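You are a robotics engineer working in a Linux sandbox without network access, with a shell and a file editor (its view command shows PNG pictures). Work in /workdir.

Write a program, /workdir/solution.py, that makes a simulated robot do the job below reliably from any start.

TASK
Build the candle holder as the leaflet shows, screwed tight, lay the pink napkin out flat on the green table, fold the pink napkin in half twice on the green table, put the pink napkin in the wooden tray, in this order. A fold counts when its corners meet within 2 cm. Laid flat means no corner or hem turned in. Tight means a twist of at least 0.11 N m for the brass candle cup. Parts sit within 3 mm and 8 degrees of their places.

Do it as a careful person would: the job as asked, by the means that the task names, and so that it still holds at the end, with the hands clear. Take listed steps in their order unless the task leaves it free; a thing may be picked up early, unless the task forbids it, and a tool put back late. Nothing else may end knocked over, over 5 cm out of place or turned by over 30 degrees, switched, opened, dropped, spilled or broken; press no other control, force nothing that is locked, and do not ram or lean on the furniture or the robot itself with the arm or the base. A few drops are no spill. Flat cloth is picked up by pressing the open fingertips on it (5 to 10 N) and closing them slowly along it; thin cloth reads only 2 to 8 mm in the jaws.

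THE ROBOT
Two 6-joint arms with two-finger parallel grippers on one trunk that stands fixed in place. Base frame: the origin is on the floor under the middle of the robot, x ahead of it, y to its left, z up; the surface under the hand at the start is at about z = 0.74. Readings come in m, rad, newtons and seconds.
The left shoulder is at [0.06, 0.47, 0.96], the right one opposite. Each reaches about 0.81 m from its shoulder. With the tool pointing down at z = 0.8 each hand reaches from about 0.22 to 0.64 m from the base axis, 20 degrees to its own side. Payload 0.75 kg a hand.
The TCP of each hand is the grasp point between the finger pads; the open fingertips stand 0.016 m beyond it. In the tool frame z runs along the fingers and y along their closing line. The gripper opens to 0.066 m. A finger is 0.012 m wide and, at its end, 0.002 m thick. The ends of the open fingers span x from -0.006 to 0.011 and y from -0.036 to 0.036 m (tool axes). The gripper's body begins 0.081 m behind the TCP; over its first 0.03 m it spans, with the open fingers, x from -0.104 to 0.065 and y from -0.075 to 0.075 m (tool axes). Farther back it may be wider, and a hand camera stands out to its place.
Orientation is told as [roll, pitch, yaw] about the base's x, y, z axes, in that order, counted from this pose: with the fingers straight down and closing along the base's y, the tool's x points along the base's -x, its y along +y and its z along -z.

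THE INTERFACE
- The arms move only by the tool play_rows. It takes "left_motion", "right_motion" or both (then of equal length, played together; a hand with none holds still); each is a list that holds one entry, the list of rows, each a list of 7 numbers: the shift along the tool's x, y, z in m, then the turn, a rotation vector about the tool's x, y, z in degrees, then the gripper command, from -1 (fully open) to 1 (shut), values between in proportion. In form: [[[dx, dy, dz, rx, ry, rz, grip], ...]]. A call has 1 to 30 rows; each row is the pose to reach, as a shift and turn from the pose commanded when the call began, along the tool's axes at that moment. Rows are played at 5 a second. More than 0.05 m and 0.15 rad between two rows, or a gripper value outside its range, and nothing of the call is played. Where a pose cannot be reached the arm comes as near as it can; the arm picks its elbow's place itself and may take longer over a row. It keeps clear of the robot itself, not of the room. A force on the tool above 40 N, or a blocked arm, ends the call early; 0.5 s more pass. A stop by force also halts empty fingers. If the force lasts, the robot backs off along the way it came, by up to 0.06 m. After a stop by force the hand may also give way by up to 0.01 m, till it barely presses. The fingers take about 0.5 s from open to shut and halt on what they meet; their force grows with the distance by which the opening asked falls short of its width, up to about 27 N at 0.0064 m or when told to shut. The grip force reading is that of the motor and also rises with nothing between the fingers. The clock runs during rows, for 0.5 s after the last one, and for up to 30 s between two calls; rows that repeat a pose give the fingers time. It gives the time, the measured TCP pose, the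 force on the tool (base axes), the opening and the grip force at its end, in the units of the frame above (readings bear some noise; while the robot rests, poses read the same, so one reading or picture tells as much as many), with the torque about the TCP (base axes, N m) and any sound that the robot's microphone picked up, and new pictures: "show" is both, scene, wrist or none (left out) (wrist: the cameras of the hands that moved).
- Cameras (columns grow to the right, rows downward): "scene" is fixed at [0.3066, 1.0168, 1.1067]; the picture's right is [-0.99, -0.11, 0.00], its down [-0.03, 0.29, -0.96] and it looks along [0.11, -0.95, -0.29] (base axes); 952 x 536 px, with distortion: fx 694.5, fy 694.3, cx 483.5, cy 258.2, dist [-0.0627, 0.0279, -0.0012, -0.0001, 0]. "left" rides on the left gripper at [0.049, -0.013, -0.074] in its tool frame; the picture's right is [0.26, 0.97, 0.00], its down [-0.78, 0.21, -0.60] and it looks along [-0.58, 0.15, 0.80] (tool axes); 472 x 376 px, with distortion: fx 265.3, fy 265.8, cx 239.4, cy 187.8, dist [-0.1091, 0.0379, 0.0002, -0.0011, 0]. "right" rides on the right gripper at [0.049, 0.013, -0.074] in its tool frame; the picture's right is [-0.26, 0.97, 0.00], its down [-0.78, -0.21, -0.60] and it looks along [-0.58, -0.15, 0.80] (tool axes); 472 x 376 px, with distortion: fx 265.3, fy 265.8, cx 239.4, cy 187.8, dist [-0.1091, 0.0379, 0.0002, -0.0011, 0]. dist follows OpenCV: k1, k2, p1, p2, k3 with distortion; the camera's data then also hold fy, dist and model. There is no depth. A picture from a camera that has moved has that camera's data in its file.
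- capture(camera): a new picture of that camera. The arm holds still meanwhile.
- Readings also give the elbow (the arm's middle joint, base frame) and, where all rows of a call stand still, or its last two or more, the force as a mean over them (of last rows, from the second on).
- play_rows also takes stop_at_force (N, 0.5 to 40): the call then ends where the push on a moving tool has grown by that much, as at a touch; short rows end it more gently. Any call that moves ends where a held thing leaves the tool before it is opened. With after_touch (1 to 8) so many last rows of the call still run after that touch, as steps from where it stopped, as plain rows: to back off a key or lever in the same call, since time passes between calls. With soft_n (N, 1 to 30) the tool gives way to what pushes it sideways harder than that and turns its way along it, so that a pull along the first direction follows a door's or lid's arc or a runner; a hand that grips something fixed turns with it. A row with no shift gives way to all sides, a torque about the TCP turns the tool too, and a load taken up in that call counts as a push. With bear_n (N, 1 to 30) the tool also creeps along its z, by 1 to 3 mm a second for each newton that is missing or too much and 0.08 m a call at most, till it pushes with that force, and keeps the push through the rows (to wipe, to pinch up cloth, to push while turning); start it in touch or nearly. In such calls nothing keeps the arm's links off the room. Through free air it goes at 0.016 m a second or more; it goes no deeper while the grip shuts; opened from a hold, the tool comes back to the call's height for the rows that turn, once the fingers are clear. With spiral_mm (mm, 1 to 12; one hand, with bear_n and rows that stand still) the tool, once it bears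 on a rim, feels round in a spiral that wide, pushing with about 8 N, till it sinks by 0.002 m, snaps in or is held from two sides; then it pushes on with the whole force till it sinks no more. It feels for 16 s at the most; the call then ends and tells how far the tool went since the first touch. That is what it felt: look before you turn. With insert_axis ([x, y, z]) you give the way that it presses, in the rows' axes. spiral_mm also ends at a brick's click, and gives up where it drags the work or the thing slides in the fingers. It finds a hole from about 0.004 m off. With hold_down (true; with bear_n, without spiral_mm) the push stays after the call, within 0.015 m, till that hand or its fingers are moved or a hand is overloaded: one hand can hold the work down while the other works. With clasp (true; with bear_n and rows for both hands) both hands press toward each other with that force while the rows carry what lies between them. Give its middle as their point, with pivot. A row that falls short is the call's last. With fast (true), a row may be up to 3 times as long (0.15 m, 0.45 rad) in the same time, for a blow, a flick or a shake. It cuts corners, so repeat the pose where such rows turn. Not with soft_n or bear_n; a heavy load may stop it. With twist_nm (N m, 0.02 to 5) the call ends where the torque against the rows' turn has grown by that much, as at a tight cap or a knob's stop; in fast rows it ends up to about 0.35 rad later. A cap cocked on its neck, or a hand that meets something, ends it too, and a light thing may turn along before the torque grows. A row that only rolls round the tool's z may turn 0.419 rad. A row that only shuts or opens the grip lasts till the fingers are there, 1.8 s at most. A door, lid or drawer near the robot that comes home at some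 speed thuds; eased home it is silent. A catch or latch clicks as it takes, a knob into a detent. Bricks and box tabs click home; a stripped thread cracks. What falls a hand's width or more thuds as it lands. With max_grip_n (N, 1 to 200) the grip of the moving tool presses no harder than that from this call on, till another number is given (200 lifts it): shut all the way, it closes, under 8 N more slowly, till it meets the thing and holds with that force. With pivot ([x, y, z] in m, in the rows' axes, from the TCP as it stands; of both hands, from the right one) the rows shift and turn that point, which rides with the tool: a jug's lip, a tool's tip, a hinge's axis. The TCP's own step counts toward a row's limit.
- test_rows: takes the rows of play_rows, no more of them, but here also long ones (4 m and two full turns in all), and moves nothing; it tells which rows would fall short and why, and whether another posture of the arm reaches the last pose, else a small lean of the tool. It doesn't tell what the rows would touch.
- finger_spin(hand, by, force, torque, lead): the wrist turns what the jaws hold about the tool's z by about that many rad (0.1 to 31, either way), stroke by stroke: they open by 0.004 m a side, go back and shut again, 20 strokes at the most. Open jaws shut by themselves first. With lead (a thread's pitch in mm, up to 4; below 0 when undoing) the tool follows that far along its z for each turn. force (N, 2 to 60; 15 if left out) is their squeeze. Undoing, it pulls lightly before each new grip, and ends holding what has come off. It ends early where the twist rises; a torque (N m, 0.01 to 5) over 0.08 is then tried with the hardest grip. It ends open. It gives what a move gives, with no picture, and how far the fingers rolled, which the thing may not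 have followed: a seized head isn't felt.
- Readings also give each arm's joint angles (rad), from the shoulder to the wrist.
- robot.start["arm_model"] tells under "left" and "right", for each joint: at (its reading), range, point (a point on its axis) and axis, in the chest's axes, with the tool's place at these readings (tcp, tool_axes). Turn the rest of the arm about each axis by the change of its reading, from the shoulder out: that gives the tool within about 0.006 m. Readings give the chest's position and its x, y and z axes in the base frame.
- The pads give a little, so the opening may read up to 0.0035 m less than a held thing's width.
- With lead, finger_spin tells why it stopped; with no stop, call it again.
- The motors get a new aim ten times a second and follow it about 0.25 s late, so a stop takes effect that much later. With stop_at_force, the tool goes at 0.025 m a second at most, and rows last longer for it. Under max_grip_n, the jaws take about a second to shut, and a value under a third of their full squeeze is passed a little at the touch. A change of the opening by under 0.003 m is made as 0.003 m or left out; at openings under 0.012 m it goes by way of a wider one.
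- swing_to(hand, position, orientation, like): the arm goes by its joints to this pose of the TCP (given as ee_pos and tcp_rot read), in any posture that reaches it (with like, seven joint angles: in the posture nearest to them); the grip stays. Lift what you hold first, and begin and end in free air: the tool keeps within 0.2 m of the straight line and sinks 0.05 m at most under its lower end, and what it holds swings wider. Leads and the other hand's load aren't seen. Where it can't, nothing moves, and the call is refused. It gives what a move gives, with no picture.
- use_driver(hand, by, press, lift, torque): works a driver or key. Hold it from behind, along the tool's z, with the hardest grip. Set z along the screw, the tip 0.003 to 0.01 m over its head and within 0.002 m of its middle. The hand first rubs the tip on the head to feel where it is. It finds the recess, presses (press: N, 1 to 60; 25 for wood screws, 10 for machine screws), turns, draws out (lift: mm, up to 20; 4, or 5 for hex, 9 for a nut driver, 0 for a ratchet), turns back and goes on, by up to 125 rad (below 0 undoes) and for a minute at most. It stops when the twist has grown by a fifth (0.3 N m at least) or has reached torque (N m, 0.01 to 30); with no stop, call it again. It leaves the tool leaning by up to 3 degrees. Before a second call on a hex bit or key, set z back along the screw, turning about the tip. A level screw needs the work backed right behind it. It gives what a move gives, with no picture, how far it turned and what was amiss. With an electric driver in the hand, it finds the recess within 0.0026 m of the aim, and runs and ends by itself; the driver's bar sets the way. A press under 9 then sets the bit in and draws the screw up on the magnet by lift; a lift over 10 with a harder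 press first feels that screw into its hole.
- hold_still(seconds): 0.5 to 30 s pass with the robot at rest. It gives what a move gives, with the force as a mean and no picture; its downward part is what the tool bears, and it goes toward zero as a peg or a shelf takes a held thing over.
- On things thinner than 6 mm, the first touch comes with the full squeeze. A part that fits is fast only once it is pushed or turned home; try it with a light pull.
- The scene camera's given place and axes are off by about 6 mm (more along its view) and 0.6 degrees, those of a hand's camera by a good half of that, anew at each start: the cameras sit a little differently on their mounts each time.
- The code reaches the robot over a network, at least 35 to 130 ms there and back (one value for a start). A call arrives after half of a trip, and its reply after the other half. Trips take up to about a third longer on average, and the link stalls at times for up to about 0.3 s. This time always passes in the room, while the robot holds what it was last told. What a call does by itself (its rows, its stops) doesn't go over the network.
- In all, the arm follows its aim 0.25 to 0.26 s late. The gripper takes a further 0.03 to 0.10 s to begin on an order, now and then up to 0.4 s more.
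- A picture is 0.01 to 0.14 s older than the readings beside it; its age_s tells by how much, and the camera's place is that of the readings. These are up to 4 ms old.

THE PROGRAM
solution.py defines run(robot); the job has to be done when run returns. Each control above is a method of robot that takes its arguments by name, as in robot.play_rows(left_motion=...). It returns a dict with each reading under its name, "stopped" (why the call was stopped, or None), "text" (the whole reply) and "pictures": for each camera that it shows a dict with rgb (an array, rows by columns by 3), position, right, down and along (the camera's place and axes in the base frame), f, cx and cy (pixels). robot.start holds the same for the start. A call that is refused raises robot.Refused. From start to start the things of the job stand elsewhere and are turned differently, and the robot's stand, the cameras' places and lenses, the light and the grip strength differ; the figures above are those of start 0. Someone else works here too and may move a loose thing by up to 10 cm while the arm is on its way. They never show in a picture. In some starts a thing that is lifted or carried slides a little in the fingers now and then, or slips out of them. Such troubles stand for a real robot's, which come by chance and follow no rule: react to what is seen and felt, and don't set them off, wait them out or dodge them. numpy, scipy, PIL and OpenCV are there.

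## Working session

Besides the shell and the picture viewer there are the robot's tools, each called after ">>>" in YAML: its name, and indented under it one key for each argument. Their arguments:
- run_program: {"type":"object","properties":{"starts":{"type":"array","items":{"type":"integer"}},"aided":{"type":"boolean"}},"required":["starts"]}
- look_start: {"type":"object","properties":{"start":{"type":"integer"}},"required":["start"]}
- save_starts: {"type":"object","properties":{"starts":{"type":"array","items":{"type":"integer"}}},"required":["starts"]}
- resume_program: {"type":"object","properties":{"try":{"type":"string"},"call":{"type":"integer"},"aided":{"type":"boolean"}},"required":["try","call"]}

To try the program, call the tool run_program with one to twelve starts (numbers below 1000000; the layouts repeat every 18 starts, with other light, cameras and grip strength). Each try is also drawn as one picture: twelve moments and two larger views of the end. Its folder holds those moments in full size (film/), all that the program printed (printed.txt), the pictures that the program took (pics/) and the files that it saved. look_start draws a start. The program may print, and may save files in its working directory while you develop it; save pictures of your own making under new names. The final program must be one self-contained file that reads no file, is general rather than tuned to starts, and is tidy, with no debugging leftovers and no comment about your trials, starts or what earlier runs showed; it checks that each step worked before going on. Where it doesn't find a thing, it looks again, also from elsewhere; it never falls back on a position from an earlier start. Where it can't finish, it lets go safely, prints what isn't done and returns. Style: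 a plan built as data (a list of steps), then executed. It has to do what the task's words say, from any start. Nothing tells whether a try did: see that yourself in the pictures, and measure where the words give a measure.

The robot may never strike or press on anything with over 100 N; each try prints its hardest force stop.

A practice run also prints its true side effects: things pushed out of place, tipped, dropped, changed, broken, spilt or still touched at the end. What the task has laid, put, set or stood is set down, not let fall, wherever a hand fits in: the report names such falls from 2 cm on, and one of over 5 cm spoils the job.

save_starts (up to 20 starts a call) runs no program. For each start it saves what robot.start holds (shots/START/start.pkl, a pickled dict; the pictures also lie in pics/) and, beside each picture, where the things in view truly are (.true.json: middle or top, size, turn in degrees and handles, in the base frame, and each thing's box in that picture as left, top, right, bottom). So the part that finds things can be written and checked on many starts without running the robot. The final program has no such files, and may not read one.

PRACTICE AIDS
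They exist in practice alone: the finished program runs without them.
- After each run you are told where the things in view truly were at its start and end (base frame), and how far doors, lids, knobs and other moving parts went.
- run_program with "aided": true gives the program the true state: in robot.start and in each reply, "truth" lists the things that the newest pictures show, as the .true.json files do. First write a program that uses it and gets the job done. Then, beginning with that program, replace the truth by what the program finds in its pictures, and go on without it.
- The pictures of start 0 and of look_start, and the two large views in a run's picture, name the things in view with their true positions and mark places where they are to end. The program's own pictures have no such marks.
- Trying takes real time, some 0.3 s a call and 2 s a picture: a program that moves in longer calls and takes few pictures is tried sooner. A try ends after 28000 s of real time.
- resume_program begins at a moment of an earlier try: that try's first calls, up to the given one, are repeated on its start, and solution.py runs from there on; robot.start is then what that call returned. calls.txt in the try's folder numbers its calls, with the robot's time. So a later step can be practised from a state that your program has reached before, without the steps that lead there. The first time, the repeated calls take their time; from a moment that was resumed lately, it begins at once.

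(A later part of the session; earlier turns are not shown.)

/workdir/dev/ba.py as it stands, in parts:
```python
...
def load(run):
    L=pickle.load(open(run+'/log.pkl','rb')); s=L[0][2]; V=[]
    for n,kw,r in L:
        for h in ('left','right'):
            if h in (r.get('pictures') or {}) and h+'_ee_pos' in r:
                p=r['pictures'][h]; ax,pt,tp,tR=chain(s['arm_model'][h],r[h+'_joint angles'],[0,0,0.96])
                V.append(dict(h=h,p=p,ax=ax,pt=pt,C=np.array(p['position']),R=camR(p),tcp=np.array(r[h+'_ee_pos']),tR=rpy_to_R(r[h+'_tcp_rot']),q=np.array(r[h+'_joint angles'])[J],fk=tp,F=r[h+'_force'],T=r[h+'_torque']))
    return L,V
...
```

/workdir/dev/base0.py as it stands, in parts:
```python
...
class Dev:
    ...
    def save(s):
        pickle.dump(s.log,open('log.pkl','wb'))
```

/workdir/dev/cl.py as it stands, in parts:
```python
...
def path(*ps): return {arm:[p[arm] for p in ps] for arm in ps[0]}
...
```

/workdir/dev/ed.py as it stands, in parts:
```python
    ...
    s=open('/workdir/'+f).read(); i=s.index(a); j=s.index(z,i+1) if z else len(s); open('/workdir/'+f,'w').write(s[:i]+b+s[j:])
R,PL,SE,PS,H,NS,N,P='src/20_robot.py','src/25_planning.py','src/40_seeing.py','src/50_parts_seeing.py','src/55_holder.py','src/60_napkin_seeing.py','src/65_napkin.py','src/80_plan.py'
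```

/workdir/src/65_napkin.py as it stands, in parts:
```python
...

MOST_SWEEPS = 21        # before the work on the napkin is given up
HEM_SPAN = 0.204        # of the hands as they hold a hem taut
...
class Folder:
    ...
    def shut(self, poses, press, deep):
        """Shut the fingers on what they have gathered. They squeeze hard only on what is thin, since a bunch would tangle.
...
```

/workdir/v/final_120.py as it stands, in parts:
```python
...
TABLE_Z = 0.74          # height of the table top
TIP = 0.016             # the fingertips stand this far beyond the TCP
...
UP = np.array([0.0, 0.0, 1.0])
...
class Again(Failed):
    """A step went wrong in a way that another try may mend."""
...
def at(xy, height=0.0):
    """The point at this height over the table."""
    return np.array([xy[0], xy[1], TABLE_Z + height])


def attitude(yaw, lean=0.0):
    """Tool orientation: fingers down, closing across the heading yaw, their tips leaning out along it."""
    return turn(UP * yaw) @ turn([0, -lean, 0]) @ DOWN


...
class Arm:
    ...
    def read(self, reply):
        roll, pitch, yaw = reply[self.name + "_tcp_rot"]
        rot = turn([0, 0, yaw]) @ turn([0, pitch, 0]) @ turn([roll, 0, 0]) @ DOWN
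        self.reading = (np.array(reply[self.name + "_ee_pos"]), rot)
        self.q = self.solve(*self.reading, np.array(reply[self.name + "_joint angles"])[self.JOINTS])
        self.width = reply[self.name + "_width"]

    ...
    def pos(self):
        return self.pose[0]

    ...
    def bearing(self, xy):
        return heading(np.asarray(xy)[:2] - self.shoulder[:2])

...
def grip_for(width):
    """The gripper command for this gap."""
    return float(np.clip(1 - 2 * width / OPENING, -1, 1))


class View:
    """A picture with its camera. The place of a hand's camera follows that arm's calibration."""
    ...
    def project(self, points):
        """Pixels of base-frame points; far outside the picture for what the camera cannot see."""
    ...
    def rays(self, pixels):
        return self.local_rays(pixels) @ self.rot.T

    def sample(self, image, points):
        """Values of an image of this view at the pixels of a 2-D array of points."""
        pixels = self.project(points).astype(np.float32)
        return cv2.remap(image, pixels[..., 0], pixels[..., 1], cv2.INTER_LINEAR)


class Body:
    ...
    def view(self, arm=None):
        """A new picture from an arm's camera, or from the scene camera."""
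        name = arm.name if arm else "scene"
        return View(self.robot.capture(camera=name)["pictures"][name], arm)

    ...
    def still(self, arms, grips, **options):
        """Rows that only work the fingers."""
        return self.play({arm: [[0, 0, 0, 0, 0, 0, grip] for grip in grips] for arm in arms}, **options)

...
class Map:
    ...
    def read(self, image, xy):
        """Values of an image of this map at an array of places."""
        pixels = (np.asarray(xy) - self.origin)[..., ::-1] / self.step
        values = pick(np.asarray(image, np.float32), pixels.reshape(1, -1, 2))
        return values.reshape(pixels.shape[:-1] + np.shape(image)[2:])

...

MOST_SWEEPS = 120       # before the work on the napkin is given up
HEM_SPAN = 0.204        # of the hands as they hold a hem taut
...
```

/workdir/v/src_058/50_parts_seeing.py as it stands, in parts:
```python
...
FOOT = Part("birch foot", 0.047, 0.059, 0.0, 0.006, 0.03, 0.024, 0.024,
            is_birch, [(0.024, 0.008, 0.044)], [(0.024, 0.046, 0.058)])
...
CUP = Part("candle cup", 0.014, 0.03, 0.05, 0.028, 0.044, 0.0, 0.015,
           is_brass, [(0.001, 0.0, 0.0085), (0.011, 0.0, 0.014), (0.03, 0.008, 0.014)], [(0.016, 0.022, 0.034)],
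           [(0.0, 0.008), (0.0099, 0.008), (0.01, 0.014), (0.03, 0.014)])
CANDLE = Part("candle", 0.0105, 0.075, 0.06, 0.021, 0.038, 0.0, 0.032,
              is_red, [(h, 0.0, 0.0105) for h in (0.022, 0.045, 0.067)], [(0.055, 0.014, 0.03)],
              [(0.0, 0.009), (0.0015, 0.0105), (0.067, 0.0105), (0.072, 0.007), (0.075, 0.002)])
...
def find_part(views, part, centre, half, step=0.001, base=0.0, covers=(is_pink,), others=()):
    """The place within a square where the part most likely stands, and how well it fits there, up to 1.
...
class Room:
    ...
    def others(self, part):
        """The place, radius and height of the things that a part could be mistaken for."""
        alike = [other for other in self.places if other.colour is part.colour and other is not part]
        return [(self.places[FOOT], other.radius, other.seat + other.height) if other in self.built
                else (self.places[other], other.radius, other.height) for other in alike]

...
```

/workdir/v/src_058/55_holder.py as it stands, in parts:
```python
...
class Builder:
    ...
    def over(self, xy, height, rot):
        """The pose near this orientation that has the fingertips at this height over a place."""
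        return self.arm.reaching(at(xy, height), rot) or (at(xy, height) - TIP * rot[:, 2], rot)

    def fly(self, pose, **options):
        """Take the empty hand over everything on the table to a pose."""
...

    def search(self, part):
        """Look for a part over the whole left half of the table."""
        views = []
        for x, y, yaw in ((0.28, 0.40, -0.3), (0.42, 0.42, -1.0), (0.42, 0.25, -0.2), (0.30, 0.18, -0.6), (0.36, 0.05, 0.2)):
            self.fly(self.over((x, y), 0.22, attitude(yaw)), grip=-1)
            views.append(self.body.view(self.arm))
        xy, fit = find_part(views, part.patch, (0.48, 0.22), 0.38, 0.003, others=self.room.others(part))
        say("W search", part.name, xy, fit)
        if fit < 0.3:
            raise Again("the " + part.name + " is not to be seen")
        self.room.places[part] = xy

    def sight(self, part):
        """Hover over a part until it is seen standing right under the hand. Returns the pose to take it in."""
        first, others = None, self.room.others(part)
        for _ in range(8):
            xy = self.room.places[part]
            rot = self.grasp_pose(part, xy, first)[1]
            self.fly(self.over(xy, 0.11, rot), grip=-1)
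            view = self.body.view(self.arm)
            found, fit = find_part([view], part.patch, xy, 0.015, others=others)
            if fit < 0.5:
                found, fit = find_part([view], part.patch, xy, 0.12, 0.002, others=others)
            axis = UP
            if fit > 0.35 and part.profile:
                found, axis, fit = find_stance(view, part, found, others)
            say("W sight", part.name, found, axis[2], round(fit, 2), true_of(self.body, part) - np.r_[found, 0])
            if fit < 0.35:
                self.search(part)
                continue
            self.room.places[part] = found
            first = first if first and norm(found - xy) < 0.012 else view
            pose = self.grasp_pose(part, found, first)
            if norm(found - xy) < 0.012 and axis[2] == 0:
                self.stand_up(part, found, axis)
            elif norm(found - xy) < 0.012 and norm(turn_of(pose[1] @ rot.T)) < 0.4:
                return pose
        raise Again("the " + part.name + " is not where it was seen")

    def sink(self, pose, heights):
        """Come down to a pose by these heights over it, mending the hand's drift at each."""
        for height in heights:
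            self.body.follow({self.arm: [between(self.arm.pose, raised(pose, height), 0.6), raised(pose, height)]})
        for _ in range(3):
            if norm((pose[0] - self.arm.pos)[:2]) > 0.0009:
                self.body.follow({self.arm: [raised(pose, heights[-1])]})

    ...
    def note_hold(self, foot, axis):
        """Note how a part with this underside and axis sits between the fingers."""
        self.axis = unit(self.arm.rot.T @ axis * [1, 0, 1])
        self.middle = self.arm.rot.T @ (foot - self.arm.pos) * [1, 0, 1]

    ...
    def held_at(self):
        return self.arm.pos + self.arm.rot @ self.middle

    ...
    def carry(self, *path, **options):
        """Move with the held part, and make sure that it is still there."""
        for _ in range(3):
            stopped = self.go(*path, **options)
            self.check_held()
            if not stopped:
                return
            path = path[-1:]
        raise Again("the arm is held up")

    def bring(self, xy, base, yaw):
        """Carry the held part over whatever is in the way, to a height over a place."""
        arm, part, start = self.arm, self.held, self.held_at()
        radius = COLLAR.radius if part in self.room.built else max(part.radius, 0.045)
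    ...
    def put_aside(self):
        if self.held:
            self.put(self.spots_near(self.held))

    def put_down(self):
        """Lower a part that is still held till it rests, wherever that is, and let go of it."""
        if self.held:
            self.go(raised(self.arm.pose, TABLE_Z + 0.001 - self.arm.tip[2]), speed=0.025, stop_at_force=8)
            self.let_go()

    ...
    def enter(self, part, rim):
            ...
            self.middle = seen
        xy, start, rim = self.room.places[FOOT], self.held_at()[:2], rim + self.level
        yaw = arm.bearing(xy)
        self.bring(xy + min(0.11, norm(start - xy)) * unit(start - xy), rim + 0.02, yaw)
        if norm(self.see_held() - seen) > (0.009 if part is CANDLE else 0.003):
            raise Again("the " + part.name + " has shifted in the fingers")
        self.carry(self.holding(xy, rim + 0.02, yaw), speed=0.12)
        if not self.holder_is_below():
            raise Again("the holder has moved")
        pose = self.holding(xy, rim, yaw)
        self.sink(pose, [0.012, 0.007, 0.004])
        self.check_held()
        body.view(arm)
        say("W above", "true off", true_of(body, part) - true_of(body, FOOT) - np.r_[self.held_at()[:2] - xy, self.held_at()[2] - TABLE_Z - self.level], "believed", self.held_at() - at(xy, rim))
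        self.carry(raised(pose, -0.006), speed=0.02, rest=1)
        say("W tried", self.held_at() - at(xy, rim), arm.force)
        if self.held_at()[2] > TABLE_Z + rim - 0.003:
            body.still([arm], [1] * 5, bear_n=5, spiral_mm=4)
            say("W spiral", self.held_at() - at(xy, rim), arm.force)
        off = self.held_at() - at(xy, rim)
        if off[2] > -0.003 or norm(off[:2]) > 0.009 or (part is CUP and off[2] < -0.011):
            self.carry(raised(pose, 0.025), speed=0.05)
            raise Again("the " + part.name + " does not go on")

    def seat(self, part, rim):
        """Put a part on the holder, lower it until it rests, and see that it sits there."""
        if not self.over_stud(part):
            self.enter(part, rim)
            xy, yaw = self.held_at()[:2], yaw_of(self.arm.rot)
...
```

View /workdir/runs/058_start220/film.png

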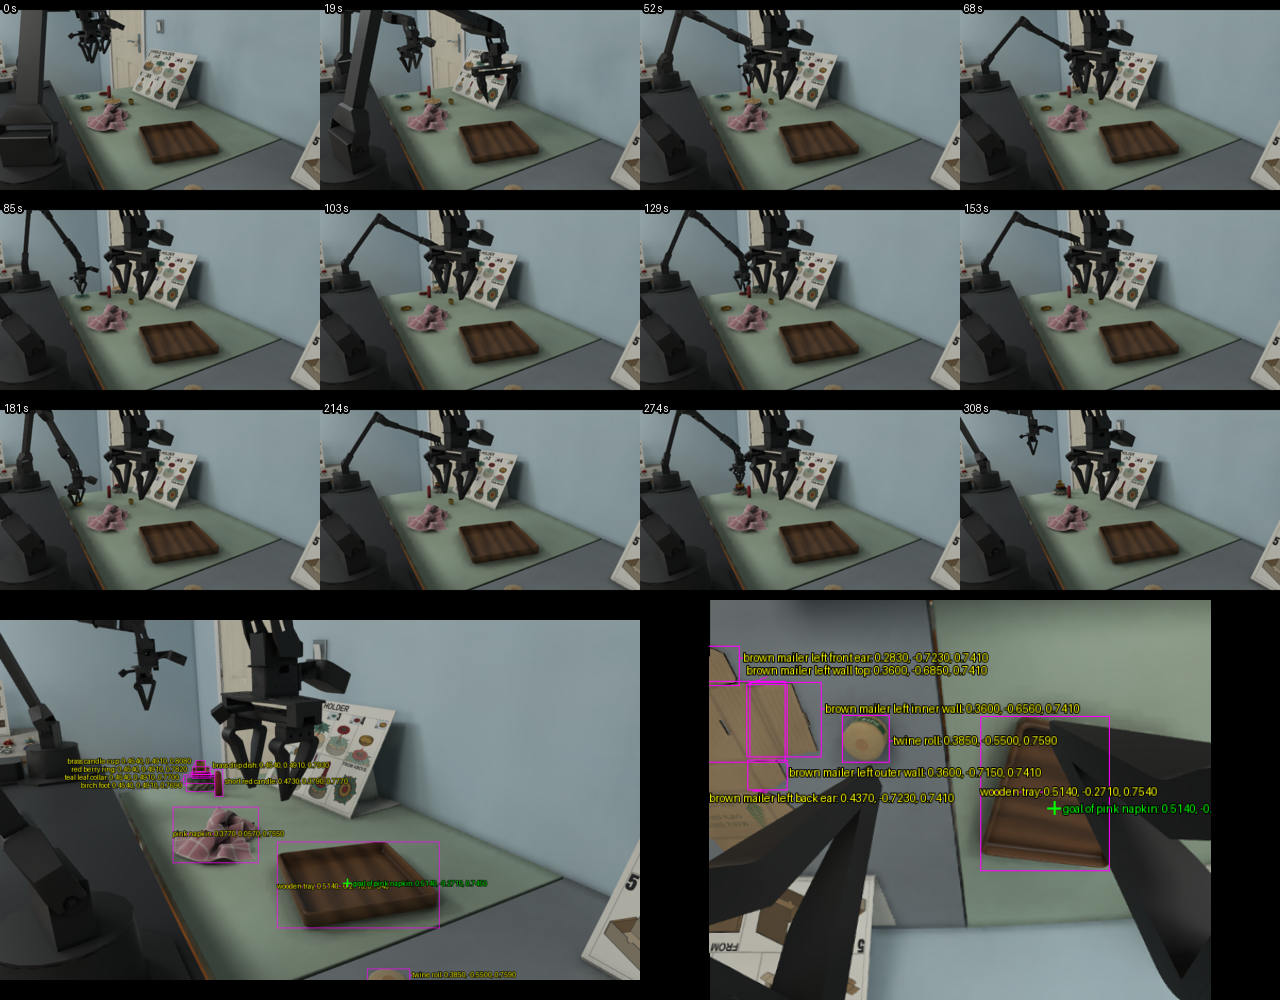

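```bash
cd /workdir && python3 - <<'E'
import glob, os
from PIL import Image, ImageDraw
rows=[]
def pics(s):
    return sorted(glob.glob(f'runs/058_start{s}/pics/*_left.png'), key=lambda p:int(os.path.basename(p).split('_')[0]))
sel=[pics(216)[-17:-13], pics(216)[-13:-9], pics(218)[-16:-12], pics(218)[-12:-8], pics(213)[-8:-4]]
im=Image.new('RGB',(472*4,376*len(sel)))
for r,row in enumerate(sel):
    for c,p in enumerate(row):
        t=Image.open(p).convert('RGB'); ImageDraw.Draw(t).text((4,4),p[5:],fill='yellow'); im.paste(t,(472*c,376*r))
im.save('/tmp/cupfail.png')
E
grep -n "    def play" -A52 solution.py | sed -n 1,75p; grep -n "    def rows" -A32 solution.py; grep -n "def slacken" -A10 solution.py
```

```text
445:    def play(self, rows, **options):
446-        """Play rows, given for each arm; tells why the call was stopped, or None."""
447-        motions = {arm.name + "_motion": [np.array(own, float).tolist()] for arm, own in rows.items()}
448-        try:
449-            stopped = self.take(self.robot.play_rows(**motions, **options))["stopped"]
450-        except self.robot.Refused as refusal:
451-            for arm in rows:
452-                arm.slacken()
453-            raise Again(f"the robot refuses a move: {refusal}")
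454-        for arm, own in rows.items():
455-            swing = np.radians(own[-1][3:6])
456-            arm.grip = own[-1][6]
457-            arm.commanded = arm.commanded @ turn(swing)
458-            if stopped and norm(swing) > 0.02:
459-                arm.resync()
460-        for arm in self.arms if stopped else ():
461-            arm.slacken()
462-        return stopped
463-
464-    def follow(self, poses, grip=None, press=0.0, **options):
465-        """Move arms together through their poses, one a row. Grip and press are numbers or lists by row, for all or by arm."""
466-        def by_row(values, arm):
467-            return np.resize(values[arm] if isinstance(values, dict) else values, total)[part]
468-
469-        total = len(next(iter(poses.values())))
470-        size = math.ceil(total / math.ceil(total / 20))
471-        for first in range(0, total, size):
472-            part = slice(first, first + size)
473-            rows = {arm: arm.rows(own[part], by_row(arm.grip if grip is None else grip, arm), by_row(press, arm))
474-                    for arm, own in poses.items()}
475-            stopped = self.play(halved(rows), **options)
476-            if stopped:
477-                return stopped
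478-            for arm, own in poses.items():
479-                if not arm.load.any():
480-                    arm.lead = np.clip(arm.aim + arm.lead - arm.q, -arm.STICK, arm.STICK)
481-                goal = own[part][-1]
482-                if norm(goal[0] - arm.pos) > 0.03 or norm(turn_of(goal[1] @ arm.rot.T)) > 0.2:
483-                    arm.slacken()
484-                    stopped = "the arm falls short"
485-            if stopped:
486-                return stopped
487-        return None
488-
489-    def move(self, paths, speed=0.2, rest=0, **options):
490-        """Move arms together along straight legs through their lists of poses, equal in number."""
491-        poses = {arm: [] for arm in paths}
492-        last = {arm: arm.pose for arm in paths}
493-        for leg in zip(*paths.values()):
494-            goal = dict(zip(paths, leg))
495-            count = max(max(norm(goal[arm][0] - last[arm][0]) * 5 / speed,
496-                            norm(turn_of(goal[arm][1] @ last[arm][1].T)) / 0.11) for arm in paths)
497-            count = max(1, math.ceil(count))
316:    def rows(self, poses, grips, presses):
317-        """The rows that lead through these true poses with these downward forces.
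318-
319-        Each joint is led by what its friction holds back and by what it gives under the force. Rows count
320-        from the last command, which the readings give away only while the tool presses on nothing.
321-        """
322-        q, lead, rows = self.aim if self.load.any() else self.q, self.lead, []
323-        start = self.chain(q + self.sag(q) + lead + self.load)[2:]
324-        if not self.load.any() and norm(turn_of(self.commanded @ start[1].T)) > 0.06:
325-            self.resync()
326-        turned_at = q + self.load
327-        for pose, grip, press in zip(poses, grips, presses):
328-            q = self.solve(*pose, q + self.offsets) - self.offsets
329-            axes, points, tcp, tool = self.chain(q)
330-            self.load = -press * self.GIVE * np.cross(axes, tcp + TIP * tool[:, 2] - points)[:, 2]
331-            moves = np.abs(q + self.load - turned_at) > 0.0012
332-            lead = np.where(moves, self.STICK * np.sign(q + self.load - turned_at), lead)
333-            turned_at = np.where(moves, q + self.load, turned_at)
334-            pos, rot = self.chain(q + self.sag(q) + lead + self.load)[2:]
335-            shift = self.commanded.T @ (pos - start[0])
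336-            swing = self.commanded.T @ turn_of(rot @ start[1].T)
337-            rows.append([*shift, *np.degrees(swing), grip])
338-        self.aim, self.lead = q, lead
339-        return rows
340-
341-
342-def halved(rows):
343-    """The arms' rows, with more put in wherever a step would be too long."""
344-    table = np.array(list(rows.values()))
345-    while True:
346-        steps = np.diff(table[..., :6], axis=1, prepend=0)
347-        long = ((np.linalg.norm(steps[..., :3], axis=2) > 0.049) | (np.linalg.norm(steps[..., 3:], axis=2) > 8.4)).any(0)
348-        if not long.any():
236:    def slacken(self):
237-        """Take it that the command lies where the arm has come to rest."""
238-        self.lead, self.load = np.zeros(6), np.zeros(6)
239-
240-    @property
241-    def pose(self):
242-        """Where the tool truly is."""
243-        return self.chain(self.q + self.offsets)[2:]
244-
245-    @property
246-    def pos(self):
```

View /tmp/cupfail.png

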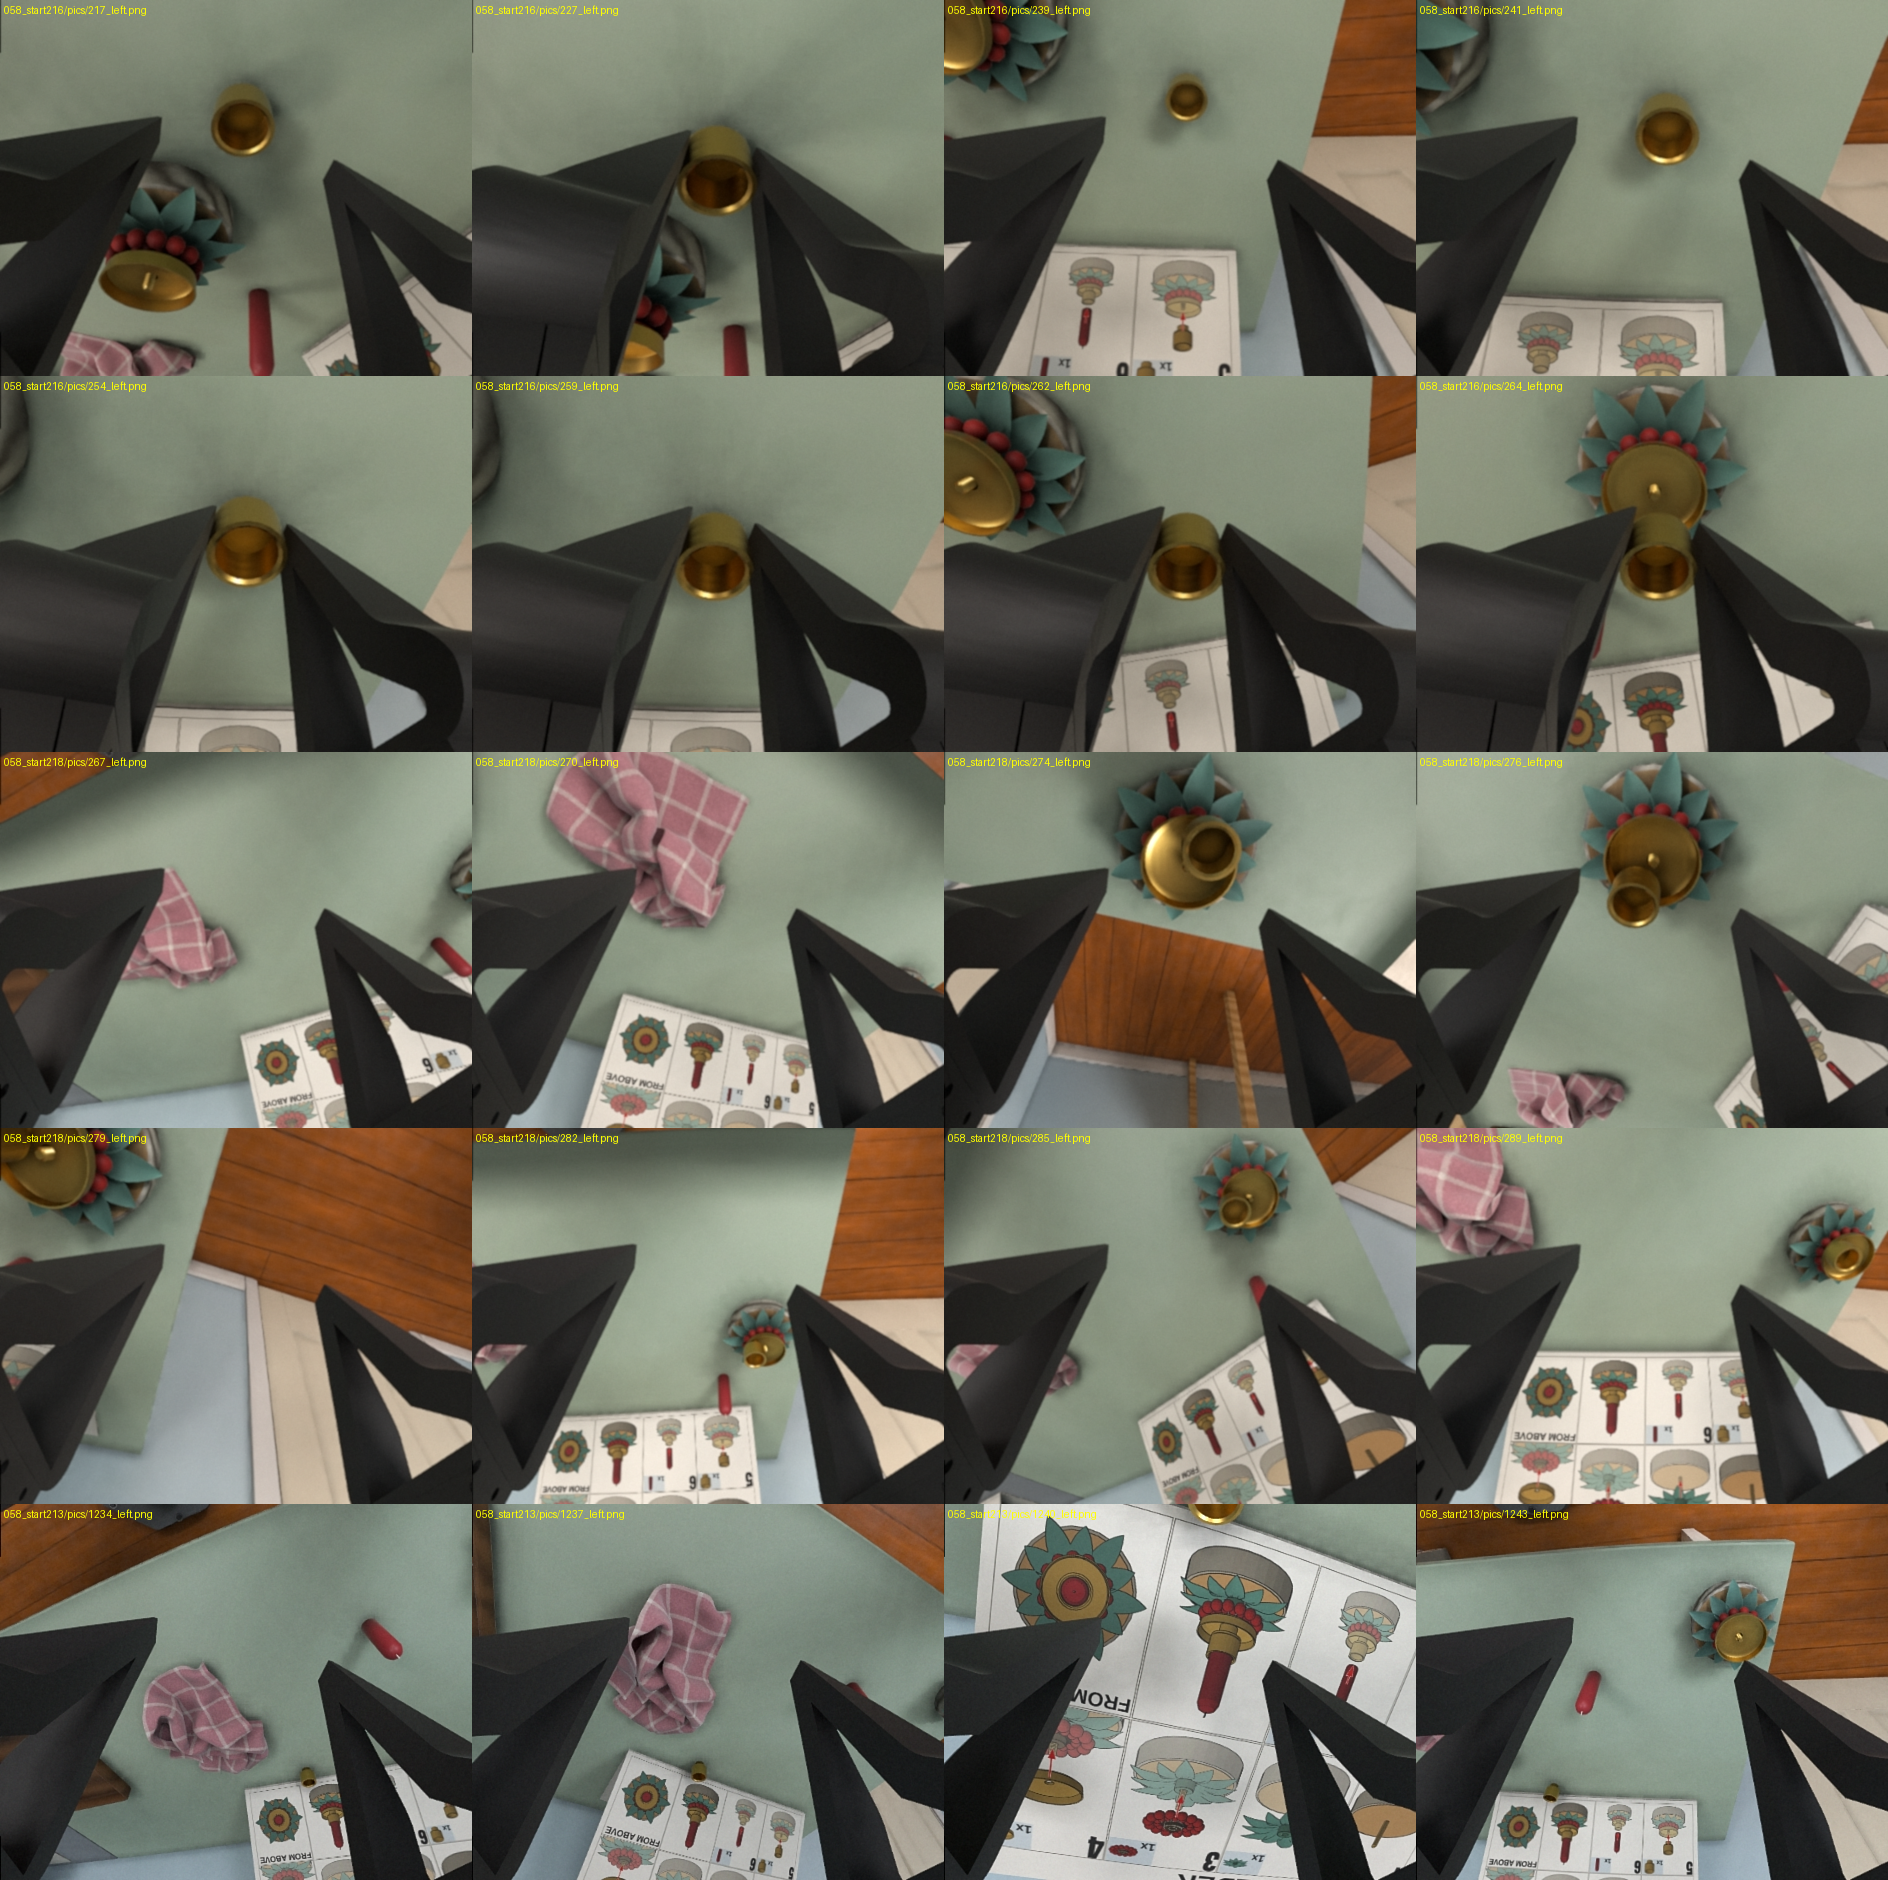

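```bash
cd /workdir && cat runs/058_start220/pics/230_left.json | tr -d ' \n' | cut -c1-500; echo; cat runs/058_start220/pics/228_left.json | tr -d ' \n' | cut -c1-300; echo; grep -n "^class View" -A75 solution.py; grep -n "^def find_part" -A42 solution.py; grep -n "    def others" -A6 solution.py; grep -n "^def at(" -A5 solution.py; grep -n "    def view(" -A16 solution.py; ls src; grep -ln "^def find_part" src/*
```

```text
{"position":[0.5251,0.4671,0.9379],"right":[-0.2947,0.9529,-0.072],"down":[0.7246,0.272,0.6333],"along":[0.623,0.1344,-0.7706],"f":265.3,"cx":239.4,"cy":187.8,"fy":265.8,"dist":[-0.1091,0.0379,0.0002,-0.0011,0],"model":"radial","age_s":0.046}

{"position":[0.503,0.3564,0.926],"right":[-0.2989,0.9513,-0.0763],"down":[0.747,0.2829,0.6016],"along":[0.5939,0.1227,-0.7952],"f":265.3,"cx":239.4,"cy":187.8,"fy":265.8,"dist":[-0.1091,0.0379,0.0002,-0.0011,0],"model":"radial","age_s":0.033}

359:class View:
360-    """A picture with its camera. The place of a hand's camera follows that arm's calibration."""
361-
362-    def __init__(self, picture, arm=None):
363-        self.rgb = np.ascontiguousarray(picture["rgb"])
364-        self.size = np.array(self.rgb.shape[1::-1])
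365-        self.matrix = np.array([[picture["f"], 0, picture["cx"]],
366-                                [0, picture.get("fy", picture["f"]), picture["cy"]], [0, 0, 1.0]])
367-        self.dist = np.array(picture.get("dist", np.zeros(5)), float)
368-        left, _, right = np.linalg.svd(np.stack([picture[k] for k in ("right", "down", "along")], 1))
369-        self.told = (np.array(picture["position"], float), left @ right)
370-        self.arm = arm
371-        if arm:
372-            self.joints = arm.chain(arm.q)
373-            self.width = arm.width
374-        self.place()
375-
376-    @functools.cached_property
377-    def free(self):
378-        """The pixels that the fingers leave free."""
379-        return ~finger_mask(self, 4)
380-
381-    @functools.cached_property
382-    def tint(self):
383-        """The log colours, less those of the table."""
384-        return log_colour(self.rgb) - self.arm.table
385-
386-    def placed(self, offsets, mount):
387-        """The camera's pose, given these errors of the joints and of its mount."""
388-        axes, points, tcp, tool = self.joints
389-        tip, twist = tcp + TIP * tool[:, 2], turn(tool @ mount[3:])
390-        pos, rot = tip + twist @ (self.told[0] - tip) + tool @ mount[:3], twist @ self.told[1]
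391-        for j in range(5, -1, -1):
392-            swing = turn(axes[j] * offsets[j])
393-            pos, rot = points[j] + swing @ (pos - points[j]), swing @ rot
394-        return pos, rot
395-
396-    def place(self):
397-        arm = self.arm
398-        self.pos, self.rot = self.placed(arm.offsets, arm.mount) if arm else self.told
399-
400-    def project(self, points):
401-        """Pixels of base-frame points; far outside the picture for what the camera cannot see."""
402-        local = (np.asarray(points, float) - self.pos) @ self.rot
403-        flat = local[..., :2] / np.maximum(local[..., 2:], 1e-6)
404-        x, y = flat[..., 0], flat[..., 1]
405-        r2 = np.minimum(x * x + y * y, 4.0)
406-        k1, k2, p1, p2, k3 = self.dist
407-        gain = 1 + r2 * (k1 + r2 * (k2 + r2 * k3))
408-        u = x * gain + 2 * p1 * x * y + p2 * (r2 + 2 * x * x)
409-        v = y * gain + p1 * (r2 + 2 * y * y) + 2 * p2 * x * y
410-        pixels = np.stack([u, v], -1) * np.diag(self.matrix)[:2] + self.matrix[:2, 2]
411-        return np.where(r2[..., None] < 4.0, pixels, -1e4)
412-
413-    def local_rays(self, pixels):
414-        pixels = np.asarray(pixels, float)
415-        flat = cv2.undistortPoints(pixels.reshape(-1, 1, 2), self.matrix, self.dist)[:, 0]
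416-        rays = np.c_[flat, np.ones(len(flat))]
417-        return (rays / np.linalg.norm(rays, axis=1, keepdims=True)).reshape(*pixels.shape[:-1], 3)
418-
419-    def rays(self, pixels):
420-        return self.local_rays(pixels) @ self.rot.T
421-
422-    def sample(self, image, points):
423-        """Values of an image of this view at the pixels of a 2-D array of points."""
424-        pixels = self.project(points).astype(np.float32)
425-        return cv2.remap(image, pixels[..., 0], pixels[..., 1], cv2.INTER_LINEAR)
426-
427-
428-class Body:
429-    """The robot's two arms, moved in true base-frame poses."""
430-
431-    def __init__(self, robot):
432-        self.robot = robot
433-        self.left, self.right = self.arms = [Arm(name, robot.start) for name in ("left", "right")]
434-
1049:def find_part(views, part, centre, half, step=0.001, base=0.0, covers=(is_pink,), others=()):
1050-    """The place within a square where the part most likely stands, and how well it fits there, up to 1.
1051-
1052-    Its underside is taken to be at the height base. Things of the colours in covers may hide some of it.
1053-    Others, each with its place, radius and height, are not to be mistaken for it.
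1054-    """
1055-    border = round(0.07 / step)
1056-    offsets = step * np.linalg.norm(np.mgrid[-border:border + 1, -border:border + 1], axis=0)
1057-    count = 2 * (round(half / step) + border) + 1
1058-    xy = np.asarray(centre)[:2] + step * (np.stack(np.mgrid[:count, :count], -1) - count // 2)
1059-    clear = [open_to_view(view, covers, others) for view in views]
1060-    masks = {colour: [np.dstack([colour(view.tint) & free, free]).astype(np.float32) for view, free in zip(views, clear)]
1061-             for colour in (part.colour, is_table)}
1062-
1063-    def share(colour, height, inner, outer, unseen):
1064-        points = np.dstack([xy, np.full((count, count), TABLE_Z + base + height)])
1065-        both = sum(view.sample(mask, points) for view, mask in zip(views, masks[colour]))
1066-        ring = np.clip(np.minimum(offsets - inner + (inner == 0), outer - offsets) / step + 0.5, 0, 1)
1067-        coloured, seen = cv2.filter2D(both, -1, ring / ring.sum())[border:-border, border:-border].transpose(2, 0, 1)
1068-        return np.clip(np.maximum(coloured + 0.03 * unseen, 0) / (seen + 0.03), 0, 1)
1069-
1070-    fit = (np.prod([share(part.colour, *ring, 0) for ring in part.shown], 0) ** (1 / len(part.shown))
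1071-           * np.prod([1 - share(part.colour, *ring, 1) ** 1.5 for ring in part.bare], 0))
1072-    if half > 0.05:
1073-        fit *= np.minimum(4 * share(is_table, -base, 0.05, 0.07, 0), 1)
1074-    best = np.unravel_index(cv2.GaussianBlur(fit, (0, 0), 1).argmax(), fit.shape)
1075-    return xy[border:, border:][best], float(fit[best])
1076-
1077-
1078-def find_stance(view, part, near, others):
1079-    """How a part that can fall over stands or lies near a place: its middle's place, its axis, and the fit."""
1080-    clear = open_to_view(view, (is_pink,), others) & over_table(view)
1081-    clear &= silhouette(view, at(near), UP, [(0, 0.06), (part.height, 0.06)])
1082-    coloured = grown(part.colour(view.tint) & clear, 12) & (np.linalg.norm(view.tint[..., :2], axis=-1) > 0.14)
1083-    coloured = grown(grown(coloured & clear, 3), -3)
1084-
1085-    def pose(guess, lying):
1086-        axis = np.r_[toward(guess[2] / part.height * 2), 0] if lying else UP
1087-        return (at(guess, part.radius) - axis * part.height / 2 if lying else at(guess)), axis
1088-
1089-    def overlap(guess, lying):
1090-        drawn = silhouette(view, *pose(guess, lying), part.profile) & clear
1091-        return np.count_nonzero(drawn & coloured) / max(np.count_nonzero(drawn | coloured), 1)
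1168:    def others(self, part):
1169-        """The place, radius and height of the things that a part could be mistaken for."""
1170-        alike = [other for other in self.places if other.colour is part.colour and other is not part]
1171-        return [(self.places[FOOT], other.radius, other.seat + other.height) if other in self.built
1172-                else (self.places[other], other.radius, other.height) for other in alike]
1173-
1174-    def boxes(self, but=None):
83:def at(xy, height=0.0):
84-    """The point at this height over the table."""
85-    return np.array([xy[0], xy[1], TABLE_Z + height])
86-
87-
88-def attitude(yaw, lean=0.0):
440:    def view(self, arm=None):
441-        """A new picture from an arm's camera, or from the scene camera."""
442-        name = arm.name if arm else "scene"
443-        return View(self.robot.capture(camera=name)["pictures"][name], arm)
444-
445-    def play(self, rows, **options):
446-        """Play rows, given for each arm; tells why the call was stopped, or None."""
447-        motions = {arm.name + "_motion": [np.array(own, float).tolist()] for arm, own in rows.items()}
448-        try:
449-            stopped = self.take(self.robot.play_rows(**motions, **options))["stopped"]
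450-        except self.robot.Refused as refusal:
451-            for arm in rows:
452-                arm.slacken()
453-            raise Again(f"the robot refuses a move: {refusal}")
454-        for arm, own in rows.items():
455-            swing = np.radians(own[-1][3:6])
456-            arm.grip = own[-1][6]
10_geometry.py
20_robot.py
25_planning.py
30_calibration.py
40_seeing.py
50_parts_seeing.py
55_holder.py
60_napkin_seeing.py
65_napkin.py
80_plan.py
src/50_parts_seeing.py
```

```bash
cd /workdir && cp -r src v/src_pre_last && python3 - <<'E'
import re
def sub(f,a,b):
    s=open(f).read(); assert s.count(a)==1,(f,a,s.count(a)); open(f,'w').write(s.replace(a,b))
H='src/55_holder.py'; PS='src/50_parts_seeing.py'; N='src/65_napkin.py'
sub(N,'MOST_SWEEPS = 21        #','MOST_SWEEPS = 120       #')
sub(PS,'def find_stance(', '''def find_mouth(view, centre, half, base):
    """The place of a cup that stands on brass at the height base, told by the edges of its mouth."""
    steps, angles = np.arange(-half, half, 0.0007), np.arange(0, 2 * math.pi, 0.15)
    places = centre + np.stack(np.meshgrid(steps, steps), -1).reshape(-1, 2)
    ring, shade = np.c_[np.cos(angles), np.sin(angles)], np.log(view.rgb.astype(np.float32).mean(-1) + 8)
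    heights = np.full((len(places), len(ring)), TABLE_Z + base + CUP.height)
    shades = [view.sample(shade, np.dstack([places[:, None] + radius * ring, heights]))
              for radius in np.linspace(CANDLE.radius - 0.001, CUP.radius + 0.001, 5)]
    return places[np.sqrt(np.abs(np.diff(shades, axis=0)).sum(0)).mean(-1).argmax()]


def find_stance(''')
sub(H,'''            path = path[-1:]
        raise Again("the arm is held up")''','''            path = path[-1:]
            if self.held is CUP and CUP not in self.room.built and 0.04 < self.held_at()[2] - TABLE_Z - self.level < 0.07:
                self.room.places[FOOT] = self.room.places[CUP] = self.held_at()[:2]
                self.put_down()
                raise Again("the holder has come along with the candle cup")
        raise Again("the arm is held up")''')
sub(H,'''            raise Again("the holder has moved")
        self.search(CUP)
        raise Again("the candle cup has left the stud")
''','''            raise Again("the holder has moved")
        if not self.empty_dish():
            self.search(CUP)
        raise Again("the candle cup has left the stud")

    def empty_dish(self):
        """Take out a cup that stands in the dish beside the stud. Tells whether it was there."""
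        xy, base = self.room.places[FOOT], CUP.seat + self.level
        rot = attitude(self.arm.bearing(xy))
        for half in (0.022, 0.022, 0.008):
            self.fly(self.over(xy, 0.105, rot), grip=-1)
            xy = find_mouth(self.body.view(self.arm), xy if half < 0.01 else self.room.places[FOOT], half, base)
        self.body.still([self.arm], [grip_for(CUP.gap)])
        self.sink((at(xy, base + CUP.hold + TIP), rot), [0.02, 0.01, 0])
        self.note_hold(at(xy, base), UP)
        if not self.shut(CUP):
            return False
        self.put_aside()
        return True
''')
sub(H,'''    def search(self, part):
        """Look for a part over the whole left half of the table."""''','''    def search(self, part, decoys=()):
        """Look for a part over the whole left half of the table, but not at the places of things that only looked like it."""''')
sub(H,'''        xy, fit = find_part(views, part.patch, (0.48, 0.22), 0.38, 0.003, others=self.room.others(part))''',
'''        others = self.room.others(part) + [(place, 0.02, 0.005) for place in decoys]
        xy, fit = find_part(views, part.patch, (0.48, 0.22), 0.38, 0.003, others=others)''')
sub(H,'''        first, others = None, self.room.others(part)
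''','''        first, others, searched, decoys = None, self.room.others(part), False, []
''')
sub(H,'''                self.search(part)
                continue
''','''                decoys += [xy] * searched
                self.search(part, decoys)
                searched = True
                continue
''')
E
python3 dev/strip.py > /tmp/new.py && python3 dev/unused.py /tmp/new.py; diff v/final_120.py /tmp/new.py | grep -c '^[<>]'; grep -n "^def open_to_view" -A12 /tmp/new.py
cat > /tmp/tm.py <<'E'
import sys, json, glob, os, numpy as np, cv2
sys.path.insert(0,'/tmp'); import new as S
from PIL import Image
tiles=[]
for s,ids,xy in ((218,(274,276,254,258),None),(216,(279,281,285,288),None),(218,(243,245,247,249),None)):
    ps=[p for p in sorted(glob.glob(f'runs/058_start{s}/pics/*_left.png'), key=lambda p:int(os.path.basename(p).split('_')[0]))]
    print(s,[os.path.basename(p)[:-9] for p in ps[-24:]])
for s in (216,218):
    ps=sorted(glob.glob(f'runs/058_start{s}/pics/*_left.png'), key=lambda p:int(os.path.basename(p).split('_')[0]))[-26:]
    for p in ps:
        d=json.load(open(p[:-4]+'.json')); d['rgb']=np.array(Image.open(p).convert('RGB')); v=S.View(d)
        hsv=cv2.cvtColor(v.rgb,cv2.COLOR_RGB2HSV); m=((hsv[...,0]>12)&(hsv[...,0]<32)&(hsv[...,1]>140)).astype(np.uint8)
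        m[:, :150]=0; m[:,340:]=0; m[190:]=0
        if m.sum()<5000 or v.pos[2]>0.96: continue
        m=cv2.morphologyEx(m,cv2.MORPH_OPEN,np.ones((9,9),np.uint8)); ys,xs=np.nonzero(m)
        r=v.rays([[xs.mean(),ys.mean()]])[0]; c=(v.pos+r*(S.TABLE_Z+0.06-v.pos[2])/r[2])[:2]
        f=S.find_mouth(v,c,0.022,0.05)
        a=np.arange(0,6.3,0.2); px=v.project(np.c_[f+0.014*np.c_[np.cos(a),np.sin(a)],np.full(len(a),S.TABLE_Z+0.08)])
        im=v.rgb.copy()
        for u in px: cv2.circle(im,tuple(int(k) for k in u),1,(0,255,255),-1)
        cv2.putText(im,f'{s} {os.path.basename(p)[:4]}',(130,235),0,0.5,(255,255,0)); tiles.append(im[:240,120:360])
while len(tiles)%4: tiles.append(np.zeros_like(tiles[0]))
Image.fromarray(np.vstack([np.hstack(tiles[i:i+4]) for i in range(0,len(tiles),4)])).resize((1440,360*len(tiles)//4)).save('/tmp/mouth.png')
E
python3 /tmp/tm.py
```

```text
unused def run
undefined set()
long lines []
46
1032:def open_to_view(view, covers, others):
1033-    """The pixels that show no finger, nothing of the covers' colours and none of the other things."""
1034-    hidden = grown(grown(np.any([cover(view.tint) for cover in covers], 0), -2), 4)
1035-    for xy, radius, height in others:
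1036-        hidden |= silhouette(view, at(xy), UP, [(0, radius + 0.006), (height + 0.003, radius + 0.006)])
1037-    return view.free & ~hidden
1038-
1039-
1040-def over_table(view):
1041-    """The pixels within the outline of the table top."""
1042-    patches = cv2.findContours(grown(is_table(view.tint) & view.free, -3).astype(np.uint8), cv2.RETR_EXTERNAL, cv2.CHAIN_APPROX_SIMPLE)[0]
1043-    mask = np.zeros(view.free.shape, np.uint8)
1044-    if patches:
218 ['224', '227', '229', '252', '254', '258', '261', '264', '267', '270', '274', '276', '279', '282', '285', '289', '292', '295', '298', '301', '304', '308', '311', '314']
216 ['175', '186', '190', '192', '209', '212', '215', '217', '227', '239', '241', '254', '259', '262', '264', '279', '281', '285', '288', '291', '294', '297', '300', '303']
218 ['224', '227', '229', '252', '254', '258', '261', '264', '267', '270', '274', '276', '279', '282', '285', '289', '292', '295', '298', '301', '304', '308', '311', '314']
```

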